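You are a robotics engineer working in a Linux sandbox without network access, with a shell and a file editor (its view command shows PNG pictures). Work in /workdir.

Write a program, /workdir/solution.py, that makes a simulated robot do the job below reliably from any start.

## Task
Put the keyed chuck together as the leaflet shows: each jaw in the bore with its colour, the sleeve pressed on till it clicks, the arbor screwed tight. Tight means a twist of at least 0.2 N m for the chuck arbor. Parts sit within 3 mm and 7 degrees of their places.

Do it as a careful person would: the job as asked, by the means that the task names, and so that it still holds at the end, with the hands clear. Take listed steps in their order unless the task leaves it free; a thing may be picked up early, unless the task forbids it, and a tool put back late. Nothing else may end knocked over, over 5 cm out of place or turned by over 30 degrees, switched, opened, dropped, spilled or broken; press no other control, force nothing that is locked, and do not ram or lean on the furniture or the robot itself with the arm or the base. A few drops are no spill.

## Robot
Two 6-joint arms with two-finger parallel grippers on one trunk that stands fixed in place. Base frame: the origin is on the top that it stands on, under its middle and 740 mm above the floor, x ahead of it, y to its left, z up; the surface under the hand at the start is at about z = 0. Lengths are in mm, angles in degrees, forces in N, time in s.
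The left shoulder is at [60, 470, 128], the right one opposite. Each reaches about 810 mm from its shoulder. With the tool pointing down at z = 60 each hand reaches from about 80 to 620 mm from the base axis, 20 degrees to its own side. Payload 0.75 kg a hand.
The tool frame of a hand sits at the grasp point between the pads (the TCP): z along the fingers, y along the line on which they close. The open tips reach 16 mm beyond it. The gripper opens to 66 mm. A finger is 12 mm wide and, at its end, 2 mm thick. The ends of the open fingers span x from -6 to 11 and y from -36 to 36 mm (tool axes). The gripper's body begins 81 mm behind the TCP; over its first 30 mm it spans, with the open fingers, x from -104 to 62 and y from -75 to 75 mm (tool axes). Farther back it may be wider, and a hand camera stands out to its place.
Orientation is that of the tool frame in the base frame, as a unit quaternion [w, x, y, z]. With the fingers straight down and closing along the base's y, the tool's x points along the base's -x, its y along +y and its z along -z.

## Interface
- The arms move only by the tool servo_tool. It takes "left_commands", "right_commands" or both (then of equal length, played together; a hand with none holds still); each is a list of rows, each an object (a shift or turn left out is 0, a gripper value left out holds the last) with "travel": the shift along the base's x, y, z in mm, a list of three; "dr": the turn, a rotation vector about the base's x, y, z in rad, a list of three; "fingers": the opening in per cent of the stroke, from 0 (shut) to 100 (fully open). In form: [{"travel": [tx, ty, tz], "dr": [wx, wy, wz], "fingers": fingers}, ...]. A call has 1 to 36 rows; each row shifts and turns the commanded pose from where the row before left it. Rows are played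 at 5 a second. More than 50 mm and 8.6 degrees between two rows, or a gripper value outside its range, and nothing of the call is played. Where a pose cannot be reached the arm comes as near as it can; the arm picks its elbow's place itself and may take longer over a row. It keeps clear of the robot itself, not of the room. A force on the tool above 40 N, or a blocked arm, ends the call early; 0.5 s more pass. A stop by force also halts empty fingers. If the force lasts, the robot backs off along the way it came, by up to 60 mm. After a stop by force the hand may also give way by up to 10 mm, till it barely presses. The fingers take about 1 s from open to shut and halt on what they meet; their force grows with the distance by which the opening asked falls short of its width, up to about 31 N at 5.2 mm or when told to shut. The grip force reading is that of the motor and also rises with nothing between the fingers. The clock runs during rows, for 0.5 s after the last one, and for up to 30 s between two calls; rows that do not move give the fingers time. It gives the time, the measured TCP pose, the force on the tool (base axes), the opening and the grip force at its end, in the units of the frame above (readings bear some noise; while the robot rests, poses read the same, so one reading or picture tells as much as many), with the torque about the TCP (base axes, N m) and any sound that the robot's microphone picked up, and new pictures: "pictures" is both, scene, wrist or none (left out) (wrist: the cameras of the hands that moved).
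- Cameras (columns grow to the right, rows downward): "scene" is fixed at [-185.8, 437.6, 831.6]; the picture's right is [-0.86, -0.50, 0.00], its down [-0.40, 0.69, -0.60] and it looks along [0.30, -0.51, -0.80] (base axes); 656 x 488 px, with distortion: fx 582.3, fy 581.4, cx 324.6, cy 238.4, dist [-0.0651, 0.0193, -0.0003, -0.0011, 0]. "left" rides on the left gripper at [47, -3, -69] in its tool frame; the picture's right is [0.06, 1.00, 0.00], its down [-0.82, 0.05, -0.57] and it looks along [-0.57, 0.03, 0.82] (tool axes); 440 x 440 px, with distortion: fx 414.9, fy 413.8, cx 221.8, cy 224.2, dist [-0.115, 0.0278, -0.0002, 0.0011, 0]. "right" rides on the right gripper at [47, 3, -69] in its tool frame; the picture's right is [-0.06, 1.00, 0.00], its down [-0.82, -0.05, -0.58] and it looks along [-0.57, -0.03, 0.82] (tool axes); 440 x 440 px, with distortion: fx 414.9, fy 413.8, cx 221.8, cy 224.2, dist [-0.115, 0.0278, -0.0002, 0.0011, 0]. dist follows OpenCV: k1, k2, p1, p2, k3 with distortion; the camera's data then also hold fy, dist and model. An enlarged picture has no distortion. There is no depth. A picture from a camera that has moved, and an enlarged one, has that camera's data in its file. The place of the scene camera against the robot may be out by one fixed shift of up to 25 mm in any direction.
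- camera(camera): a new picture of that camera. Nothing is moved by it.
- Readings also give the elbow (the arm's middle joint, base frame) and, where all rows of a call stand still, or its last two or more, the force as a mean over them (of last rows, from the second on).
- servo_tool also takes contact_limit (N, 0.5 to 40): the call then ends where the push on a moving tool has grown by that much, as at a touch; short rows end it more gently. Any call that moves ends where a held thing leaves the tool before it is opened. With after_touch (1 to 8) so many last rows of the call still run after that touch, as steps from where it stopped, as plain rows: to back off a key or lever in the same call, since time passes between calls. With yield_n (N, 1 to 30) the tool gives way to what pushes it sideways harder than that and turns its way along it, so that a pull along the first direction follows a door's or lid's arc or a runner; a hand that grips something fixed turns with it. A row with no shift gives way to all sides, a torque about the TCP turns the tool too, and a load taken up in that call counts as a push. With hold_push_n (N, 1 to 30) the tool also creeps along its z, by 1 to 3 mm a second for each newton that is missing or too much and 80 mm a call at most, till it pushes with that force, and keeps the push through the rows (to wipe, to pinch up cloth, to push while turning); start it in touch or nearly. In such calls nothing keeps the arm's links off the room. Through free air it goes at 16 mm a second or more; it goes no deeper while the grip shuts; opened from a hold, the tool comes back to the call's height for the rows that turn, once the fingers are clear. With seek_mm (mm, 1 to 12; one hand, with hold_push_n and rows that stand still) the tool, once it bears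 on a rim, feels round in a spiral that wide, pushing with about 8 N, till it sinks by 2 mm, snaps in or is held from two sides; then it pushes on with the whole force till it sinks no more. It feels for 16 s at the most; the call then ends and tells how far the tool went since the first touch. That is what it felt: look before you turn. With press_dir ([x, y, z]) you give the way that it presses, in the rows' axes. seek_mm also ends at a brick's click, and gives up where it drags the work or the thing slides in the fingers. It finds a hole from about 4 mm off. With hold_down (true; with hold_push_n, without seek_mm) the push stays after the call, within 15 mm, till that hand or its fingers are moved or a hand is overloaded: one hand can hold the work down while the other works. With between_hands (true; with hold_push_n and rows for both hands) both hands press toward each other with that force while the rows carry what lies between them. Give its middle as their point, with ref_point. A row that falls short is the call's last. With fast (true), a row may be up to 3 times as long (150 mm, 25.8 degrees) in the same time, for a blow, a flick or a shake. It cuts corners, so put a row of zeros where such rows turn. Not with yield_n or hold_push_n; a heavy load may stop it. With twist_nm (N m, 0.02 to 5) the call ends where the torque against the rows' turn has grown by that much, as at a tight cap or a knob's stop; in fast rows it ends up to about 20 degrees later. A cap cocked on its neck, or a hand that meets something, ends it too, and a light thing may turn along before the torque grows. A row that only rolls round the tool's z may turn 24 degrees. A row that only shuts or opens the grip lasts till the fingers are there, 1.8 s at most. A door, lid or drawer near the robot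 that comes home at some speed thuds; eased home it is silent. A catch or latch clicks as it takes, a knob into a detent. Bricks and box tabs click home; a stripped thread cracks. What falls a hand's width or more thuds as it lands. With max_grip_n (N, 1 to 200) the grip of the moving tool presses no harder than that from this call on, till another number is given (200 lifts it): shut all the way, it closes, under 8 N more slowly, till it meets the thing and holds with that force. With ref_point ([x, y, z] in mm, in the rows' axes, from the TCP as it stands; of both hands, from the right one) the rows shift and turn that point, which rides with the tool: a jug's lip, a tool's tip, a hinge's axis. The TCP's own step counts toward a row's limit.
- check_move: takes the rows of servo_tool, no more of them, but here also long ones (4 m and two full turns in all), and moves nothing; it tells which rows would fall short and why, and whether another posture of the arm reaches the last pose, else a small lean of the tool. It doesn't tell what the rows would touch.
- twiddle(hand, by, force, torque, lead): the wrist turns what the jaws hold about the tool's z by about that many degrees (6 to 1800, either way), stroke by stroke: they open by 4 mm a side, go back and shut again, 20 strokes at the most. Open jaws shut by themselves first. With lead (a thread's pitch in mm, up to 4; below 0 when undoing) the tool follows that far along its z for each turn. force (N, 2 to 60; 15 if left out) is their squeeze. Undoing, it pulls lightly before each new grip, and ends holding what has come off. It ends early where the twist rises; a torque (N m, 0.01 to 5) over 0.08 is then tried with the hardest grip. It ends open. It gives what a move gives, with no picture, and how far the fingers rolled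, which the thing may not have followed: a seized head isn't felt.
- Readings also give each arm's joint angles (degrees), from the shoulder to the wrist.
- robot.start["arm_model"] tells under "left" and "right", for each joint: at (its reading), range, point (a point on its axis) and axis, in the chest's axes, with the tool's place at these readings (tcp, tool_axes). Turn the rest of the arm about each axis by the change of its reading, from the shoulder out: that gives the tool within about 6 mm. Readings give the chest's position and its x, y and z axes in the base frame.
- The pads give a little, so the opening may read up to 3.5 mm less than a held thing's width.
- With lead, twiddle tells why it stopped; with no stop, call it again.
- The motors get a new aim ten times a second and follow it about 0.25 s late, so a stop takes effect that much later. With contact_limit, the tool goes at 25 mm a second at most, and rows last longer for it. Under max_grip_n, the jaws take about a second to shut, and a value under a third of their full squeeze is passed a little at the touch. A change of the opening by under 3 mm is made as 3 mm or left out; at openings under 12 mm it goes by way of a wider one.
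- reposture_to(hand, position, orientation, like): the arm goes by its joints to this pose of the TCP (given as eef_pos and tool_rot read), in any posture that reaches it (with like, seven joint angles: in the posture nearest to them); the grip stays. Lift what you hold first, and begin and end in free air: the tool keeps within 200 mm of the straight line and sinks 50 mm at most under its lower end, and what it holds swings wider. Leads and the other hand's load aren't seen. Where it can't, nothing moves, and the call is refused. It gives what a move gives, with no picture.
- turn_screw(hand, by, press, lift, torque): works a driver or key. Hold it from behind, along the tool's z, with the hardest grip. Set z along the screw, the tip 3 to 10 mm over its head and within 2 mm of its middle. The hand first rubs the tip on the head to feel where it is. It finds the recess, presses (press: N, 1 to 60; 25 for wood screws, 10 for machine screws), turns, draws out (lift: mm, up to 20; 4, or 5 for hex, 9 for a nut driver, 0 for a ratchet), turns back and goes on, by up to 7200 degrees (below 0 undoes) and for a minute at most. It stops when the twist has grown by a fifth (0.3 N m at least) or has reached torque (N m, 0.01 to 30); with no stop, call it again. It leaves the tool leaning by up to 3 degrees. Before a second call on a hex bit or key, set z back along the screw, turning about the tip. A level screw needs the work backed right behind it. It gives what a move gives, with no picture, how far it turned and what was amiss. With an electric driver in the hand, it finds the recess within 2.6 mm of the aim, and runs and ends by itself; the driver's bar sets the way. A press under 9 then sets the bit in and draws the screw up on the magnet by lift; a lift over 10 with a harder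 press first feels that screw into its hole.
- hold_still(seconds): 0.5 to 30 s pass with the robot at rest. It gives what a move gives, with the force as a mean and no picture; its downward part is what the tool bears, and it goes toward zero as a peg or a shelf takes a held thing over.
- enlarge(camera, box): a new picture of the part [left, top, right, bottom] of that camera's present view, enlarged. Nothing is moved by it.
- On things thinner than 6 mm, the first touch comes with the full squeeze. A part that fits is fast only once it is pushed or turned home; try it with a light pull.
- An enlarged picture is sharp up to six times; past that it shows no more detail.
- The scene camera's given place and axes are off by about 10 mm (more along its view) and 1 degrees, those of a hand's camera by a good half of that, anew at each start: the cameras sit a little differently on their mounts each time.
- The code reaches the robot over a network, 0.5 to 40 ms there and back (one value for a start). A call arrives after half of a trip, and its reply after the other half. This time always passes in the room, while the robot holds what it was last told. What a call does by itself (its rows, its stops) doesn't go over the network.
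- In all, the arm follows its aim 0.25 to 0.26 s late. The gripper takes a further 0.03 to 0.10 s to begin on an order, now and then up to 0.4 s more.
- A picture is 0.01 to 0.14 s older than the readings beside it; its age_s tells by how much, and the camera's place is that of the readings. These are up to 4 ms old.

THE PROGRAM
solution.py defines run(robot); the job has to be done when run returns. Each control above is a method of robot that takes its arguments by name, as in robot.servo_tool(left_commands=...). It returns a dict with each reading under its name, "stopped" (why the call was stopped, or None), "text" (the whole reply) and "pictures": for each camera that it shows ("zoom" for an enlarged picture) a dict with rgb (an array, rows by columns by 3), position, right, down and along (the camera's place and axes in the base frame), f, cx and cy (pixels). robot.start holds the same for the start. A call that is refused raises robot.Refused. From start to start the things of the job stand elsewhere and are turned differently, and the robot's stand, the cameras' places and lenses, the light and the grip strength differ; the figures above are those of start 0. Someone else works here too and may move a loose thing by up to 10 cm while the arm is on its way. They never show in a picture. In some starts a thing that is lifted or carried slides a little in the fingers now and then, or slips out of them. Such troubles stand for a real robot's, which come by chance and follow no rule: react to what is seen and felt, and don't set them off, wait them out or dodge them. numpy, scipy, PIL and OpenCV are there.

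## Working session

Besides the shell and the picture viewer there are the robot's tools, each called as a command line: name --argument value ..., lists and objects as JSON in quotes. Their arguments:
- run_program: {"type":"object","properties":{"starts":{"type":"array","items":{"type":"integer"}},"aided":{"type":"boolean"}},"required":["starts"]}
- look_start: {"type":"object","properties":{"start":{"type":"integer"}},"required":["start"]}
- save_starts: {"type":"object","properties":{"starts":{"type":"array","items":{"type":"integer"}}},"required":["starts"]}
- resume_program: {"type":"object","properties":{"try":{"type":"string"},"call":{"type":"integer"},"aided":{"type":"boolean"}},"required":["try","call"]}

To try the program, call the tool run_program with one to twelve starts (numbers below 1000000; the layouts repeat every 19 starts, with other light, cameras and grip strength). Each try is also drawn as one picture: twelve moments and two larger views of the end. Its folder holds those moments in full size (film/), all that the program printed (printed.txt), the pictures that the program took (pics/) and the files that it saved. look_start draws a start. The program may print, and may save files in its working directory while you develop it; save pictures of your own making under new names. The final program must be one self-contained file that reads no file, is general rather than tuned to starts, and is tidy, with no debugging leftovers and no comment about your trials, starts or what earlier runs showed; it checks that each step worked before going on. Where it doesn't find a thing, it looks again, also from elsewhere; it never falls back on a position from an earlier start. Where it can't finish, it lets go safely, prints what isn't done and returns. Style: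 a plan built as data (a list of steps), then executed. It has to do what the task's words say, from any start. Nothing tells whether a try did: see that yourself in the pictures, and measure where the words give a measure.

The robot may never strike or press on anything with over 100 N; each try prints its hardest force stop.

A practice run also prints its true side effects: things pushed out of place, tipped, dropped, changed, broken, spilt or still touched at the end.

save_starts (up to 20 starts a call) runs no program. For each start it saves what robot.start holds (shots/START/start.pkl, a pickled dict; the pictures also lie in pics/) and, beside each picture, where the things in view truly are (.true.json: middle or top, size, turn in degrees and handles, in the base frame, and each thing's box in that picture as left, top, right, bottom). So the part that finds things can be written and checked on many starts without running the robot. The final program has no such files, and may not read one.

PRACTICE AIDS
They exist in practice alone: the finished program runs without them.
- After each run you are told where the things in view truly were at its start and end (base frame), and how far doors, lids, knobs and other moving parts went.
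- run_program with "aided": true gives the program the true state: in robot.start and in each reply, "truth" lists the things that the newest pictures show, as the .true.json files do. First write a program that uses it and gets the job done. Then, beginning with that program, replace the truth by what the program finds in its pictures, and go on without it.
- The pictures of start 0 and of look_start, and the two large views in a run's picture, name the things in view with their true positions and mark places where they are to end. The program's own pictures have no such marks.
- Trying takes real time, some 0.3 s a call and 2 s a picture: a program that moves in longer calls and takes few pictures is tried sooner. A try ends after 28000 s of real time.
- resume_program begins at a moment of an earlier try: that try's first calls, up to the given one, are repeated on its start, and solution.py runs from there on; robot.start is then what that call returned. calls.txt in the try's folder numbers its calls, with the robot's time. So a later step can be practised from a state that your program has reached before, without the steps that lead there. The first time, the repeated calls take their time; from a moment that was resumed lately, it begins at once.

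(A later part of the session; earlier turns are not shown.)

```bash
cd /workdir; cat src/h_job.py
```

```text
# ---------------------------------------------------------------- the job

SCAN = [(205, 95), (85, 95), (85, 0), (205, 0), (205, -95), (85, -95)]
CLOSE_SCAN = [(260, 120), (170, 130), (70, 120), (70, 40), (170, 50), (260, 40), (260, -40), (170, -50), (70, -40), (70, -120), (170, -130),
              (260, -120)]


class Job:
    def __init__(self, robot):
        self.hands = {name: Hand(robot, name) for name in SIDES}
        self.calibration = Calibration({name: hand.model for name, hand in self.hands.items()})
        self.world, self.place, self.boards, self.overview, self.done = World(), None, {}, {}, set()

    # ------------------------------------------------------------ getting about

    def go(self, hand, pose, width=None):
        for other in self.hands.values():
            if other is not hand and other.side * other.pose[1, 3] < 370:
                self.park(other)
        hand.play(route(self.world, hand, pose, width))

    def park(self, hand):
        hand.play(route(self.world, hand, overhead(210, 410 * hand.side, 260, 10)), pace=45)

    def look_at(self, hand, target, distance, tilt, unlike=(), skip=()):
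        self.go(hand, viewpoint(self.world, hand, target, distance, tilt, unlike, skip), STROKE)
        if hand.width < STROKE - 5:
            hand.spread(STROKE)
        return hand.look()

    # ------------------------------------------------------------ finding things

    def survey(self):
        """Finds the fingers, the body, the boards and the leaflet, and learns the arms' errors."""
        for hand in self.hands.values():
            hand.play(hand.straight(shift(220, hand.pose[1, 3], 280) @ DOWN, overhead(210, 410 * hand.side, 260, 10), step=40), pace=45)
        for hand in self.hands.values():
            spots = ((110, 320), (195, 300), (195, 170), (100, 170), (190, 20))
            views = self.overview[hand.name] = self.sweep(hand, [(x, y * hand.side) for x, y in spots], 265)
            hand.eye, share = find_fingers([view.picture for view in views], hand.model.mount, hand.width)
            if share < .5:
                raise Trouble('the %s fingers were not made out' % hand.name)
            self.measure(hand)
            self.find_board(hand)
        for hand in self.hands.values():
            self.see_body(self.look_at(hand, apply(self.world.body, 55 * Z), 200, 24, (), [BODY]))
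        self.find_leaflet()

    def sweep(self, hand, spots, height):
        """Pictures from above those of the spots that the hand can get to."""
        views = []
        for x, y in spots:
            poses = np.array([overhead(x + aside, y, height + rise, lean)
                              for rise in (0, 35) for aside in (0, -25, 25, -50, 50) for lean in (35, 26, 16)])
            free = (hand.margin(hand.joints(poses)) > 1) & (self.world.hand_room(poses, hand.width) > 20)
            with contextlib.suppress(Trouble):
                if free.any():
                    self.go(hand, poses[free.argmax()])
                    views.append(hand.look())
        return views

    def measure(self, hand):
        """Learns an arm's errors from several looks at the body."""
        self.place, views = None, []
        if not any(self.see_body(view) is not None for view in self.overviews(hand.name)[::-1]):
            raise Trouble('the chuck body was not found')
        self.find_leaflet()
        for tilt in (24, 36, 24, 36):
            views.append(self.look_at(hand, apply(self.world.body, 55 * Z), 215, tilt, views, [BODY]))
            self.see_body(views[-1])

    def overviews(self, *names):
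        return [self.hands[name].place_view(view) for name in names for view in self.overview[name]]

    def find_leaflet(self):
        views = [view for view in self.overviews(*self.overview) if view.pose[0, 3] > 150]
        match = find_flat(views, LEAFLET, (200, 420, -220, 220), [], range(-130, -49, 2))
        self.world.fixed['leaflet'] = LEAFLET, match.pose

    def find_board(self, hand):
        """Finds the board on a hand's side, which serves as a further landmark."""
        shape, calibration = JAW_BOARD if hand.side > 0 else SLEEVE_BOARD, self.calibration
        board = find_flat(self.overviews(hand.name), shape, (0, 280, *sorted(hand.side * np.array([80, 360]))), [(BODY, self.world.body)])
        if board.share < .45:
            raise Trouble('the board on the %s was not found' % hand.name)
        place = calibration.new_place(board.pose)
        self.boards[hand.name + ' board'] = shape, place
        for view in self.overview[hand.name][:4]:
            hand.place_view(view)
            match = fit([view], shape, view.slide(shape, calibration.pose(place), 20, scales=np.arange(.96, 1.041, .01)), (1.5, 5))
            if match.share > .55:
                calibration.add(calibration.sighting(view, match, place))
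        self.update()

    def update(self):
        self.world.move_body(self.calibration.pose(self.place))
        self.world.fixed.update({name: (shape, self.calibration.pose(place)) for name, (shape, place) in self.boards.items()})

    def body_covers(self, view, pose):
        hand = view.hand
        return self.world.fitted(pose) + ([(hand.held.shape, view.grip @ hand.hold)] if hand.held else [])

    def see_body(self, view, search=True):
        """The body's pose as a view shows it, or None. What is seen also improves the arm's model."""
        world, calibration, covers, match = self.world, self.calibration, functools.partial(self.body_covers, view), None
        if self.place is not None:
            guess = view.slide(BODY, world.body, 14 if search else 6, covers(world.body))
            match = fit([view], BODY, world.body, (1.5, 4) if search else (.5, 1.2), covers(guess), guess=guess)
        if search and (match is None or match.share < .55 or match.count < 60):
            match = max(filter(None, (match, find_body(view, covers))), key=quality, default=None)
        if match is None or match.share < .45 or match.count < 60 or angle(match.pose[:3, 2], Z) > 12:
            return None
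        if self.place is None or calibration.surprise(calibration.sighting(view, match, self.place)) > 9:
            if not search:
                return None
            self.place = calibration.new_place(match.pose)
        calibration.add(calibration.sighting(view, match, self.place))
        self.update()
        view.hand.place_view(view)
        return fit([view], BODY, world.body, (.15, (.7, .7, .4)), covers(world.body), (4, 3, 2), slop=(.01, .05)).pose

    def seek_body(self, hand):
        """Looks for the body over the middle of the table, best with an empty hand."""
        for other in sorted(self.hands.values(), key=lambda other: (other.held is not None, other is not hand)):
            for y in (0, 70, -70):
                if any(self.see_body(view) is not None for view in self.sweep(other, [(170, y)], 250)):
                    return
        raise Trouble('the chuck body was not found')

    def sight_body(self, hand, goal):
        """Looks at the body with the hand turned as at a pose near it, from where it shows past the hand's load."""
        world, view, options = self.world, copy.copy(self.overview[hand.name][0]), []
        offsets = lattice(*[np.arange(-66, 67, 22)] * 2, (0, 20, 45, 70))
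        poses = np.array([shift(offset) @ goal for offset in offsets])
        free = (world.load_room(hand, poses, hand.width) > 9) & (hand.margin(hand.joints(poses)) > 0)
        for distance, k in sorted(zip(norm(offsets[free], axis=1) / 40, np.flatnonzero(free))):
            if options and min(options)[0] < distance - 6:
                break
            view.grip, view.pose, view.covers = poses[k], poses[k] @ hand.eye, [(fingers_shape(hand.width), poses[k])]
            options.append((distance - min(len(view.outline(BODY, world.body, self.body_covers(view, world.body))) / 40, 6), k))
        if not options:
            raise Trouble('no place from which the %s hand can see the chuck' % hand.name)
        self.go(hand, poses[min(options)[1]])
        view = hand.look()
        if hand.held:
            self.see_hold(hand, view)
        return self.see_body(view)

    def approach(self, hand, goal):
        """Makes sure of the body from near a pose given in its frame; tells whether it stands where it was thought to."""
        before = self.world.body
        if self.sight_body(hand, before @ goal) is None:
            self.seek_body(hand)
            return False
        return alike(self.world.body, before, 8, 4)

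    def scan(self, hand, middle, parts, spots=SCAN):
        """Looks for parts on the stretch of the table about y = middle: quickly for those that show clearly, then thoroughly."""
        world, box = self.world, (-70, 340, middle - 205, middle + 205)
        views = self.sweep(hand, [(x, middle + hand.side * y) for x, y in spots], 170)
        for known, floors, places, least in (([*world.fixed.values(), (BODY, world.body)], (0, 9), 4, .52), ([], FLOORS, 12, .33)):
            chart = Chart(views, box, 1.7, known)
            allowed = world.clearance(np.dstack([chart.grid, np.full(chart.grid.shape[:2], 25)]), JAW_BOARD, SLEEVE_BOARD, *world.parts) > 4
            for part in parts:
                if part.pose is None:
                    for other in world.parts:
                        if other.pose is not None and (known or other.shape is part.shape):
                            chart.forget(apply(other.pose, other.shape.points))
                    merit, covers = functools.partial(world.merit, part), world.things()
                    matches = find_part(chart, part.shape, ways_to_lie(part.shape, rests(part.kind, floors), 15), covers, merit, places, 7, allowed)
                    matches += [fit(views, part.shape, pose, (3, 2), covers, (5, 3, 2)) for pose in world.holders(part)]
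                    part.leads = [match.pose for match in sorted(matches, key=merit, reverse=True)[:3] if merit(match) > least]
                    part.pose = part.leads.pop(0) if part.leads else None

    def find_parts(self):
        for hand in self.hands.values():
            self.scan(hand, 245 * hand.side, [part for part in self.world.parts if part.side == hand.name])

    def nearer_hand(self, part, y):
        return self.hands[part.side if abs(y) < 110 else 'left' if y > 0 else 'right']

    def locate(self, part):
        """Makes sure of a part's pose; where it is not as expected, the table is searched."""
        stretches = sorted((245, 0, -245), key=lambda y: abs(y - part.last_y))
        for middle in (None, *stretches):
            if middle is not None:
                self.scan(self.nearer_hand(part, middle), middle, [part], CLOSE_SCAN)
            while part.pose is not None:
                if self.examine(self.nearer_hand(part, part.middle()[1]), part):
                    part.last_y, part.leads = part.middle()[1], []
                    return
                part.pose = part.leads.pop(0) if part.leads else None
        part.on_body = part.seat = free_seats(self.world, part)[0] if part.seat is None else part.seat
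        raise Trouble('the %s was not found on the table' % part.name)

    def examine(self, hand, part):
        """Takes two close looks at where a part is thought to be; tells whether it is there."""
        world, middle, views = self.world, part.middle(), []
        for tilt in (12, 36):
            views.append(self.look_at(hand, middle, 165, tilt, views, [part.shape]))
        covers, merit = world.things(part), functools.partial(world.merit, part)
        chart = Chart(views, (middle[0] - 55, middle[0] + 55, middle[1] - 55, middle[1] + 55), 1)
        near, floors = norm(chart.grid - middle[:2], axis=2) < 22, FLOORS[:2 + (norm((middle - world.body[:3, 3])[:2]) < 90)]
        matches = find_part(chart, part.shape, [[part.pose]], covers, merit, 1, 1, near)
        if part.kind == 'half' or max(map(merit, matches), default=0) < .6:
            matches += find_part(chart, part.shape, ways_to_lie(part.shape, rests(part.kind, floors), 12), covers, merit, 2, 10, near)
        matches = [match for match in matches if merit(match) > .42]
        if matches:
            part.pose = world.grounded(part, max(matches, key=merit).pose)
        return bool(matches)

    # ------------------------------------------------------------ taking a part

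    def pick(self, hand, part, grasp, grip):
        """Takes a part and lifts it."""
        hold = inv(grip) @ part.pose
        self.go(hand, grip @ shift(0, 0, -30), opening(grasp.width))
        hand.spread(opening(grasp.width))
        view, covers = hand.look(), self.world.things(part)
        match = fit([view], part.shape, part.pose, (1.5, 1.5), covers, (6, 4, 3, 2), slop=(.01, .05),
                    guess=view.slide(part.shape, part.pose, 16, covers))
        if quality(match) < .35 or gap(match.pose, part.pose)[0] > 8:
            raise Trouble('the %s is no longer where it was' % part.name)
        grip = hand.reachable(match.pose @ inv(hold))
        hand.play(hand.straight(grip @ shift(0, 0, -14)), pace=12)
        hand.settle(grip @ shift(0, 0, -14), within=1.5)
        hand.play(hand.straight(grip), pace=6)
        hand.settle(grip, within=1.1, weights=(1, 1, 1))
        hand.squeeze(part.force)
        if not grasp.width - 5 < hand.width < grasp.width + 2:
            hand.spread(opening(grasp.width))
            self.withdraw(hand)
            raise Trouble('the fingers did not close properly on the %s' % part.name)
        hold = inv(hand.pose) @ match.pose
        hand.take(part, grasp, shift(0, apply(inv(grip) @ match.pose, grasp.site)[1] - apply(hold, grasp.site)[1], 0) @ hold)
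        rise = part.pose[:3, 2] * 34 if part.kind in ('jaw', 'arbor') and part.pose[2, 2] > .9 else 22 * Z
        fitted, part.pose, part.on_body = part.on_body is not None, None, None
        if fitted:
            self.draw_back(hand)
        else:
            part.seat = None
            hand.play(hand.straight(hand.reachable(shift(rise) @ hand.pose)), pace=8)
        self.see_hold(hand, hand.look())

    def see_hold(self, hand, view):
        """Finds how the part lies between the fingers; one that has shifted there gets a new first hold."""
        part, view = hand.held, copy.copy(view)
        if hand.lost_hold():
            raise Trouble('the %s slipped out of the fingers' % part.name)
        view.covers = [*view.covers, (BODY, self.world.body), *self.world.fitted(self.world.body)]
        hold, found = fit_hold(view, part.shape, hand.first_hold, hand.hold), find_hold(view, part.shape, hand.hold, hand.grasp.site)
        clarity, rival = evidence(view, part.shape, hold), evidence(view, part.shape, found)
        if rival > max(1.15 * clarity + (1.5 if clarity < .75 * hand.clarity else 6), 9):
            hand.first_hold, hold, clarity = found, found, rival
        if clarity > 4:
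            hand.hold, hand.clarity = hold, clarity

    # ------------------------------------------------------------ bringing it to the chuck
< truncated lines 261-376 >
...so that it can be fitted' % part.name)

    def reject(self, part, fault):
        """Takes a badly fitted part off the chuck again."""
        self.done.discard(part.name)
        for hand in self.hands.values():
            hand.heard = ''
        move = min(takings(self.world, self.hands.values(), part), key=lambda move: move.cost)
        if move.cost < NEVER / 9:
            self.pick(move.hand, part, move.grasp, move.grip)
        raise Trouble('the %s %s' % (part.name, fault))

    def install(self, name):
        """Brings a part onto its seat and makes sure of it there."""
        world, part = self.world, self.world.part(name)
        if part.on_body is None:
            if part.kind == 'half' and all(half.on_body is None for half in world.halves()):
                choose_nut_seats(world, self.hands)
            hand = self.fetch(part)
            self.lower(hand, part)
            part.on_body = part.seat
            self.let_go(hand)
        if not self.seated(part):
            self.reject(part, 'does not sit in its place')

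    # ------------------------------------------------------------ work at the chuck

    def hand_at_chuck(self):
        return min(self.hands.values(), key=lambda hand: norm(hand.pose[:3, 3] - self.world.body[:3, 3]))

    def inspect(self, *parts):
        """Finds how parts sit on the chuck; one that is not there has to be fetched anew."""
        world, hand, views = self.world, self.hand_at_chuck(), []
        world.move_body(world.body)
        target = np.mean([part.middle() for part in parts], 0)
        target[2] = apply(parts[0].pose, parts[0].shape.points)[:, 2].max() - 25 * (parts[0].kind == 'arbor')
        for tilt in (24, 40):
            views.append(self.look_at(hand, target, 155, tilt, views, [part.shape for part in parts]))
            if self.see_body(views[-1]) is None and len(views) == 1:
                self.seek_body(hand)
                raise Trouble('the chuck body was not where it had been')
        views = [hand.place_view(view) for view in views]
        for part in parts:
            guesses = [part.pose] + [world.body @ part.seat @ offset for offset in STRAYS[part.kind]]
            matches = [fit(views, part.shape, guess, (4, 2.5), world.things(part), (6, 4, 3, 2)) for guess in guesses]
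            match = max(matches, key=lambda match: quality(match) - (part.kind == 'half') * gap(match.pose, part.pose)[1] / 250)
            part.pose, part.on_body = match.pose, inv(world.body) @ match.pose
            if quality(match) < .3:
                part.pose, part.on_body, part.last_y = None, None, world.body[1, 3]
                self.done.discard(part.name)
                raise Trouble('the %s is not on the chuck' % part.name)

    def seated(self, part):
        """Whether a part sits well enough for the next step; a jaw or the ring that hangs is pressed down."""
        distance, degrees = {'jaw': (2.5, 7), 'half': (9, 20), 'sleeve': (11, 6), 'ring': (1.8, 5), 'arbor': (10, 7)}[part.kind]
        for pressed in range(3):
            self.inspect(part)
            if part.astray()[0] < distance + .7 * pressed and part.astray()[1] < degrees:
                if part.kind in ('jaw', 'ring'):
                    part.on_body = part.seat
                return True
            if pressed == 2 or part.kind not in ('jaw', 'ring') or part.astray()[1] > 12 or norm((inv(part.seat) @ part.on_body)[:2, 3]) > 3:
                break
            self.press(part, 2 if part.kind == 'jaw' else 22, 8)
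        return False

    def come_to(self, hand, pose, width):
        """Brings the empty fingers to a pose in the body's frame; returns the body's pose as it shows from there."""
        for _ in range(3):
            before = self.world.body
            self.go(hand, before @ pose @ shift(0, 0, -25), width)
            hand.spread(width)
            body = self.see_body(hand.look())
            if body is None and not self.approach(hand, pose @ shift(0, 0, -25)):
                continue
            if alike(self.world.body, before, 5, 4):
                if body is None:
                    body = self.world.body
                    self.go(hand, body @ pose @ shift(0, 0, -25))
                hand.play(hand.straight(body @ pose), pace=6)
                hand.settle(body @ pose, within=1, weights=(1, 1, .7))
                return body
        raise Trouble('the chuck body does not keep still')

    def press(self, part, width, force):
        """Pushes on the top of a part on the chuck with both fingertips, ever harder, till it snaps or the force is reached."""
        world, hand = self.world, self.hand_at_chuck()
        top = part.seat @ shift(0, 0, apply(inv(part.seat) @ part.on_body, part.shape.points)[:, 2].max() + 6)
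        poses = np.array([top @ turn(Z, spin) @ turn(Y, lean) @ DOWN @ shift(np.clip(-lean / 3, -5, 5), 0, -TIP)
                          for spin, lean in lattice(range(0, 360, 15), range(-40, 41, 5))])
        cost = 3 * (1 + poses[:, 2, 2]) + np.abs(hand.joints(world.body @ poses) - hand.q).max(1) / 90
        for trial in (shift(-10 * top[:3, 2]) @ poses, poses @ shift(0, 0, -25)):
            cost += pose_costs(world, hand, world.body @ trial, (width,), part, need=-1)
        if cost.min() >= NEVER / 9:
            raise Trouble('the %s cannot be pressed' % part.name)
        body = self.come_to(hand, poses[cost.argmin()], width)
        pose, way, hand.heard = body @ poses[cost.argmin()], -(body @ top)[:3, 2], ''
        for push in np.r_[4, 4, 4, 4, np.arange(8, force + 1, 4)]:
            goal = shift(way * (-hand.miss(pose, TIP * Z) @ way)) @ pose
            if not hand.play([hand.joints(goal)], touching=True, push=(push * way, TIP * Z)) or 'snap' in hand.heard:
                break
        hand.relax()
        hand.play(hand.straight(pose), pace=6)
        return 'snap' in hand.heard

    def close_nut(self):
        """Brings the halves together round the jaws and turns their split to where the leaflet shows it."""
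        world, halves = self.world, self.world.halves()
        if world.part('sleeve').on_body is not None:
            return
        for attempt in range(8):
            self.inspect(*halves)
            for half in halves:
                if angle(half.on_body[:3, 2], Z) > 8 or half.on_body[2, 3] > COLLAR + 3:
                    self.reject(half, 'does not lie on the collar')
            yaws = wrap(np.array([heading(half.on_body[:3, 0]) for half in halves]), 180)
            yaw = yaws[0] + wrap(yaws[1] - yaws[0], 180) / 2
            gape, slip, _ = halves[0].on_body[:3, :3].T @ (halves[0].on_body - halves[1].on_body)[:3, 3]
            gape, sweep = max(gape, 0), -yaw * (abs(yaw) > 3 + attempt / 4)
            if not sweep and np.hypot(gape, slip) < 1.1 + attempt / 6:
                for half in halves:
                    half.on_body = half.seat = min(nut_seats(yaw), key=lambda seat: gap(seat, half.on_body)[1])
                return
            self.grip_nut(yaw, sweep, heading((gape, slip)))
        raise Trouble('the nut does not close')

    def grip_nut(self, yaw, sweep, offset):
        """Turns the nut by `sweep`, or else just closes the fingers to its width, from the side to which its halves are offset.

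        Under a firm grip the halves slide past each other, unless it is square to their split or along it.
        """
        def bias(azimuths):
            square = np.abs(wrap(azimuths - 90, 180))
            return NEVER * ((square > 11) & (square < 84)) + square / 30 if sweep else (wrap(azimuths - 90 - offset, 180) / 15) ** 2

        world, halves, centre = self.world, self.world.halves(), shift(0, 0, COLLAR + 6) @ turn(Z, yaw)
        sweeps = [(sweep, 0), (sweep / 2, 6), (sweep / 4, 12)]
        hand, grips = best_orbit(world, self.hands, world.body @ centre, 12.5, (STROKE, 52), halves, sweeps, bias)
        body = self.come_to(hand, centre @ grips[0], STROKE)
        if sweep:
            hand.squeeze(10)
            hand.play([hand.joints(body @ centre @ grip) for grip in grips[1:]], pace=20, touching=True, twist_nm=.4)
            hand.relax()
        else:
            hand.spread(47.2)
        hand.spread(62)
        self.withdraw(hand)
        turned = heading((grips[-1] @ inv(grips[0]))[:3, 0])
        for half in halves:
            half.on_body, half.seats = turn(Z, turned) @ half.on_body, nut_seats(yaw + turned)
            half.seat = min(half.seats, key=lambda seat: gap(seat, half.on_body)[1])

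    def click_sleeve(self):
        """Presses the sleeve on till it clicks."""
        sleeve = self.world.part('sleeve')
        clicked = any('snap' in hand.heard for hand in self.hands.values())
        for _ in range(3):
            clicked = clicked or self.press(sleeve, 38, 32)
            self.inspect(sleeve)
            if clicked or sleeve.astray()[1] > 5:
                break
        if sleeve.astray()[0] > (3.5 if clicked or sleeve.fast else 1):
            self.reject(sleeve, 'does not go home')
        if not clicked:
            print('the sleeve was pressed fully down, but no click was heard')
        sleeve.on_body = sleeve.seat

    def screw(self, turns):
        """Turns the arbor in, stroke by stroke, by so many turns or till it resists twice running; tells whether it did."""
        world, arbor, stops = self.world, self.world.part('arbor'), 0
        height = arbor.on_body[2, 3]
        hand, grips = best_orbit(world, self.hands, world.body @ shift(0, 0, height + 23.5), 9, (38, 26), [arbor],
                                 [(-sweep, 600 / sweep) for sweep in range(40, 171, 10)])
        sweep = abs(wrap(heading((grips[0] @ inv(grips[-1]))[:3, 0])))
        axis = self.come_to(hand, shift(0, 0, height + 23.5) @ grips[0], 38)
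        for stroke in range(1 + int(turns * 360 / sweep)):
            if stroke % 5 == 4 or stops:
                view = hand.look()
                match = fit([view], ARBOR, axis @ shift(0, 0, height), (.3, (2, 2, .7)), world.things(arbor), slop=(.01, .05))
                if quality(match) > .3:
                    axis = shift(*(match.pose - axis)[:2, 3], 0) @ axis
            poses = axis @ shift(0, 0, height + 23.5) @ grips
            hand.settle(poses[0], (0, 0, 9), 1.6, weights=(1, 1, .8))
            hand.squeeze(200)
            if not 22 < hand.width < 28:
                raise Trouble('the fingers did not close properly on the arbor')
            path = [hand.joints(pose) for pose in poses]
            hand.play(path[1:], pace=42, touching=True, push=(-3 * Z, 9 * Z), twist_nm=.33)
            stops = stops + 1 if 'torque' in (hand.reply['stopped'] or '') else 0
            reached = int(np.argmin([gap(pose, hand.pose)[1] for pose in poses]))
            height = max(height - PITCH * sweep / 360 * reached / (len(poses) - 1), arbor.seat[2, 3])
            arbor.on_body = shift(0, 0, height)
            hand.spread(38)
            hand.play(path[:max(reached, 1)][::-1], pace=42)
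            if stops == 2:
                break
        world.move_body(world.body)
        self.withdraw(hand)
        return stops == 2

    def tighten_arbor(self):
        """Screws the arbor down till it resists, or till the fingers have slipped on it at their hardest grip."""
        arbor, tight = self.world.part('arbor'), False
        for _ in range(6):
            self.inspect(arbor)
            if arbor.astray()[1] > 7:
                self.reject(arbor, 'stands askew')
            thread = max(arbor.on_body[2, 3] - arbor.seat[2, 3], 0)
            if thread < 1.5 and tight:
                return
            tight = self.screw(thread / PITCH + 1.3) or thread < 1.5
        raise Trouble('the arbor does not screw in')

    # ------------------------------------------------------------ after trouble

    def recover(self):
        """Leaves both hands empty and free, with what they held laid down."""
        for hand in self.hands.values():
            hand.balks.append(hand.q)
            hand.relax()
            part = hand.held
            if part and hand.lost_hold():
                hand.held, part.on_body, part.last_y = None, part.seat, hand.pose[1, 3]
            elif part:
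                self.draw_back(hand)
                self.put_away(hand)
            elif hand.reply[hand.name + '_grip_force'] > 4:
                hand.spread(min(hand.width + 12, STROKE))

    def put_away(self, hand):
        """Lays the held part down wherever it can go: in a holder, flat, or else just as it is held."""
        world, part = self.world, hand.held
        try:
            self.set_down(hand, resting_places(world, hand, part))
        except Trouble:
            if hand.held is None or hand.lost_hold():
                raise
            spot = world.free_spot(hand.side, part)
            poses = [turn(Y, lean) @ DOWN @ hand.hold for lean in range(-40, 41, 20)]
            self.set_down(hand, [shift(spot - (*apply(pose, part.shape.middle)[:2], apply(pose, part.shape.points)[:, 2].min())) @ pose for pose in poses])


# ---------------------------------------------------------------- the plan

Step = collections.namedtuple('Step', 'name action arguments relies_on', defaults=[(), None])

PLAN = [
    Step('survey of the table', Job.survey),
    Step('search for the parts', Job.find_parts),
    *(Step(name, Job.install, [name]) for name in ('red jaw', 'yellow jaw', 'blue jaw', 'first nut half', 'second nut half')),
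    Step('closing of the nut', Job.close_nut),
    Step('sleeve', Job.install, ['sleeve'], 'closing of the nut'),
    Step('click of the sleeve', Job.click_sleeve, (), 'closing of the nut'),
    Step('back ring', Job.install, ['back ring']),
    Step('arbor', Job.install, ['arbor']),
    Step('tightening of the arbor', Job.tighten_arbor),
]
TRIES = 7


def execute(job, robot):
    """Works off the plan; after trouble, it goes on with the first step that is not, or no longer, done."""
    setbacks = collections.Counter()
    while len(job.done) < len(PLAN) and max(setbacks.values(), default=0) < TRIES:
        step = next(step for step in PLAN if step.name not in job.done)
        try:
            step.action(job, *step.arguments)
            job.done.add(step.name)
        except (Trouble, robot.Refused) as trouble:
            print('%s: %s' % (step.name, trouble))
            setbacks[step.name] += 1
            job.done.discard(step.relies_on)
            for _ in range(3):
                with contextlib.suppress(Trouble, robot.Refused):
                    job.recover()
                    break


def run(robot):
    job = Job(robot)
    execute(job, robot)
    for hand in job.hands.values():
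        with contextlib.suppress(Trouble, robot.Refused):
            if hand.held:
                job.let_go(hand)
            job.park(hand)
    missing = [step.name for step in PLAN if step.name not in job.done]
    print('not done: ' + ', '.join(missing) if missing else 'the chuck is assembled')
```

```bash
cd /workdir; sed -n 255,382p src/h_job.py
```

```text
        if rival > max(1.15 * clarity + (1.5 if clarity < .75 * hand.clarity else 6), 9):
            hand.first_hold, hold, clarity = found, found, rival
        if clarity > 4:
            hand.hold, hand.clarity = hold, clarity

    # ------------------------------------------------------------ bringing it to the chuck

    def present(self, hand, part):
        """Chooses a seat for the held part and brings the part before it; returns the part's spin."""
        world = self.world
        for _ in range(4):
            cost, [(seat, spin)] = seat_costs(world, hand, part, [hand.grasp._replace(pose=inv(hand.hold))], -1.4)
            if cost[0] >= NEVER / 9:
                raise Trouble('the %s cannot be fitted as it is held' % part.name)
            if self.approach(hand, seat @ part.way[0] @ spin @ inv(hand.hold)):
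                break
        else:
            raise Trouble('the chuck body does not keep still')
        part.seat = seat
        self.go(hand, world.body @ seat @ part.way[0] @ spin @ inv(hand.hold))
        return spin

    def aim(self, hand, body, pose, within):
        """Brings the held part to a pose in the body's frame and looks; returns the body's pose as it shows from there."""
        goal = hand.reachable(body @ pose @ inv(hand.hold))
        if gap(goal, hand.pose)[0] > 4:
            hand.play(hand.straight(goal), pace=8)
        hand.settle(goal, hand.hold[:3, 3], within)
        view = hand.look()
        self.see_hold(hand, view)
        seen = self.see_body(view, search=False)
        return body if seen is None else seen

    def slide_in(self, hand, near, home, force, short=2):
        """Moves the held part along a line in short steps, pushing where it is held up; tells whether it got through."""
        point, length = hand.hold[:3, 3], gap(near, home)[0]
        way = unit(apply(home, point) - apply(near, point))
        for gone in np.r_[np.arange(7, length - 2, 7), length]:
            goal = blend(near, home, gone / length)
            for push in (0, force / 2, force):
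                hand.play(hand.straight(goal, step=3), pace=3, touching=True, push=(push * way, point))
                if hand.miss(goal, point) @ way < 2:
                    break
            else:
                break
        through = hand.miss(home, point) @ way < short
        hand.relax()
        return through

    def lower(self, hand, part):
        """Brings the held part onto its seat. If it shifts in the fingers on the way, it is drawn back and presented anew."""
        planned = None
        for nudge in ((0, 0), (0, 0), (0, 0), (1, 0), (-.5, .9), (-.5, -.9), (-1.4, 0), (.7, -1.2), (.7, 1.2)):
            if planned is None or not alike(hand.hold, planned, 5, 7):
                self.draw_back(hand)
                spin, planned = self.present(hand, part), hand.hold
                far, near, home = (part.seat @ offset @ spin for offset in part.way)
                body = self.aim(hand, self.world.body, far, 2)
            if alike(hand.hold, planned, 5, 7):
                body = self.aim(hand, body, near, 1.5)
            if alike(hand.hold, planned, 5, 7):
                start, goal = (hand.reachable(shift(*nudge, 0) @ body @ pose @ inv(hand.hold)) for pose in (near, home))
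                hand.settle(start, hand.hold[:3, 3], part.play, weights=(1, 1, .3))
                through = self.slide_in(hand, start, goal, part.push, part.short)
                if through and part.kind == 'sleeve':
                    hand.settle(goal, apply(hand.hold, 37 * Z), .8, weights=(1, 1, .3))
                self.see_hold(hand, hand.look())
                off = inv(body @ home) @ hand.pose @ hand.hold
                if through and norm(off[:2, 3]) < 4.5 and off[2, 3] < part.short + 3 and angle(off[:3, 2], Z) < 9:
                    return
        raise Trouble('the %s does not go into its place' % part.name)

    def draw_back(self, hand):
        """Draws the held part clear of its seat, the way it came; one that sticks is let go where it is."""
        part = hand.held
        for offset in part.way[1::-1] if part.seat is not None else ():
            seat, here = self.world.body @ part.seat, (hand.pose @ hand.hold)[:3, 3]
            goal = hand.reachable(shift((seat @ offset)[:3, 3] - here) @ hand.pose)
            if norm(offset[:3, 3]) > norm(here - seat[:3, 3]) + 1 and not self.slide_in(hand, hand.pose, goal, 14, 8):
                part.on_body, part.fast = inv(self.world.body) @ hand.pose @ hand.hold, True
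                self.let_go(hand)
                raise Trouble('the %s sticks in the chuck' % part.name)
        part.seat = None

    def let_go(self, hand):
        part, pose = hand.held, hand.pose @ hand.hold
        hand.spread(min(hand.grasp.width + (4.5 if part.kind == 'jaw' else 7), STROKE))
        hand.held, part.pose = None, pose
        self.withdraw(hand)

    def withdraw(self, hand):
        """Draws the fingers back along themselves, as far as the arm reaches."""
        path = [np.clip(q, JOINT_LOW - 1, JOINT_HIGH + 1) for q in hand.straight(hand.pose @ shift(0, 0, -30))]
        hand.play([hand.q, *(q for q in path if hand.margin(q) > -1.5)], pace=10)

    def set_down(self, hand, places):
        """Lays the held part down in the best of these poses."""
        part, world = hand.held, self.world
        options = [reach_costs(world, hand, part, rest, [hand.grasp._replace(pose=inv(hand.hold))], -1.4) for rest in places]
        cost, grip = min(((cost[0], grips[0]) for cost, grips in options), key=lambda option: option[0])
        if cost >= NEVER / 9:
            raise Trouble('the %s cannot be laid down as it is held' % part.name)
        rest = grip @ hand.hold
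        lift = shift(0, 0, 30 if part.kind in ('jaw', 'arbor') and rest[2, 2] > .9 else 14)
        self.go(hand, hand.reachable(lift @ grip))
        self.see_hold(hand, hand.look())
        grip = hand.reachable(rest @ inv(hand.hold))
        hand.settle(hand.reachable(lift @ grip), hand.hold[:3, 3], 1.2)
        self.slide_in(hand, hand.pose, shift(0, 0, -1) @ grip, 3)
        self.let_go(hand)
        part.pose = rest

    def fetch(self, part):
        """Takes a loose part so that it can be fitted, by way of other resting places if need be; returns the hand."""
        for _ in range(5):
            self.locate(part)
            move = best_move(self.world, self.hands.values(), part)
            self.pick(move.hand, part, move.grasp, move.grip)
            if move.rest is None:
                return move.hand
            self.set_down(move.hand, [move.rest])
        raise Trouble('the %s does not come to lie so that it can be fitted' % part.name)

    def reject(self, part, fault):
        """Takes a badly fitted part off the chuck again."""
        self.done.discard(part.name)
        for hand in self.hands.values():
            hand.heard = ''
```

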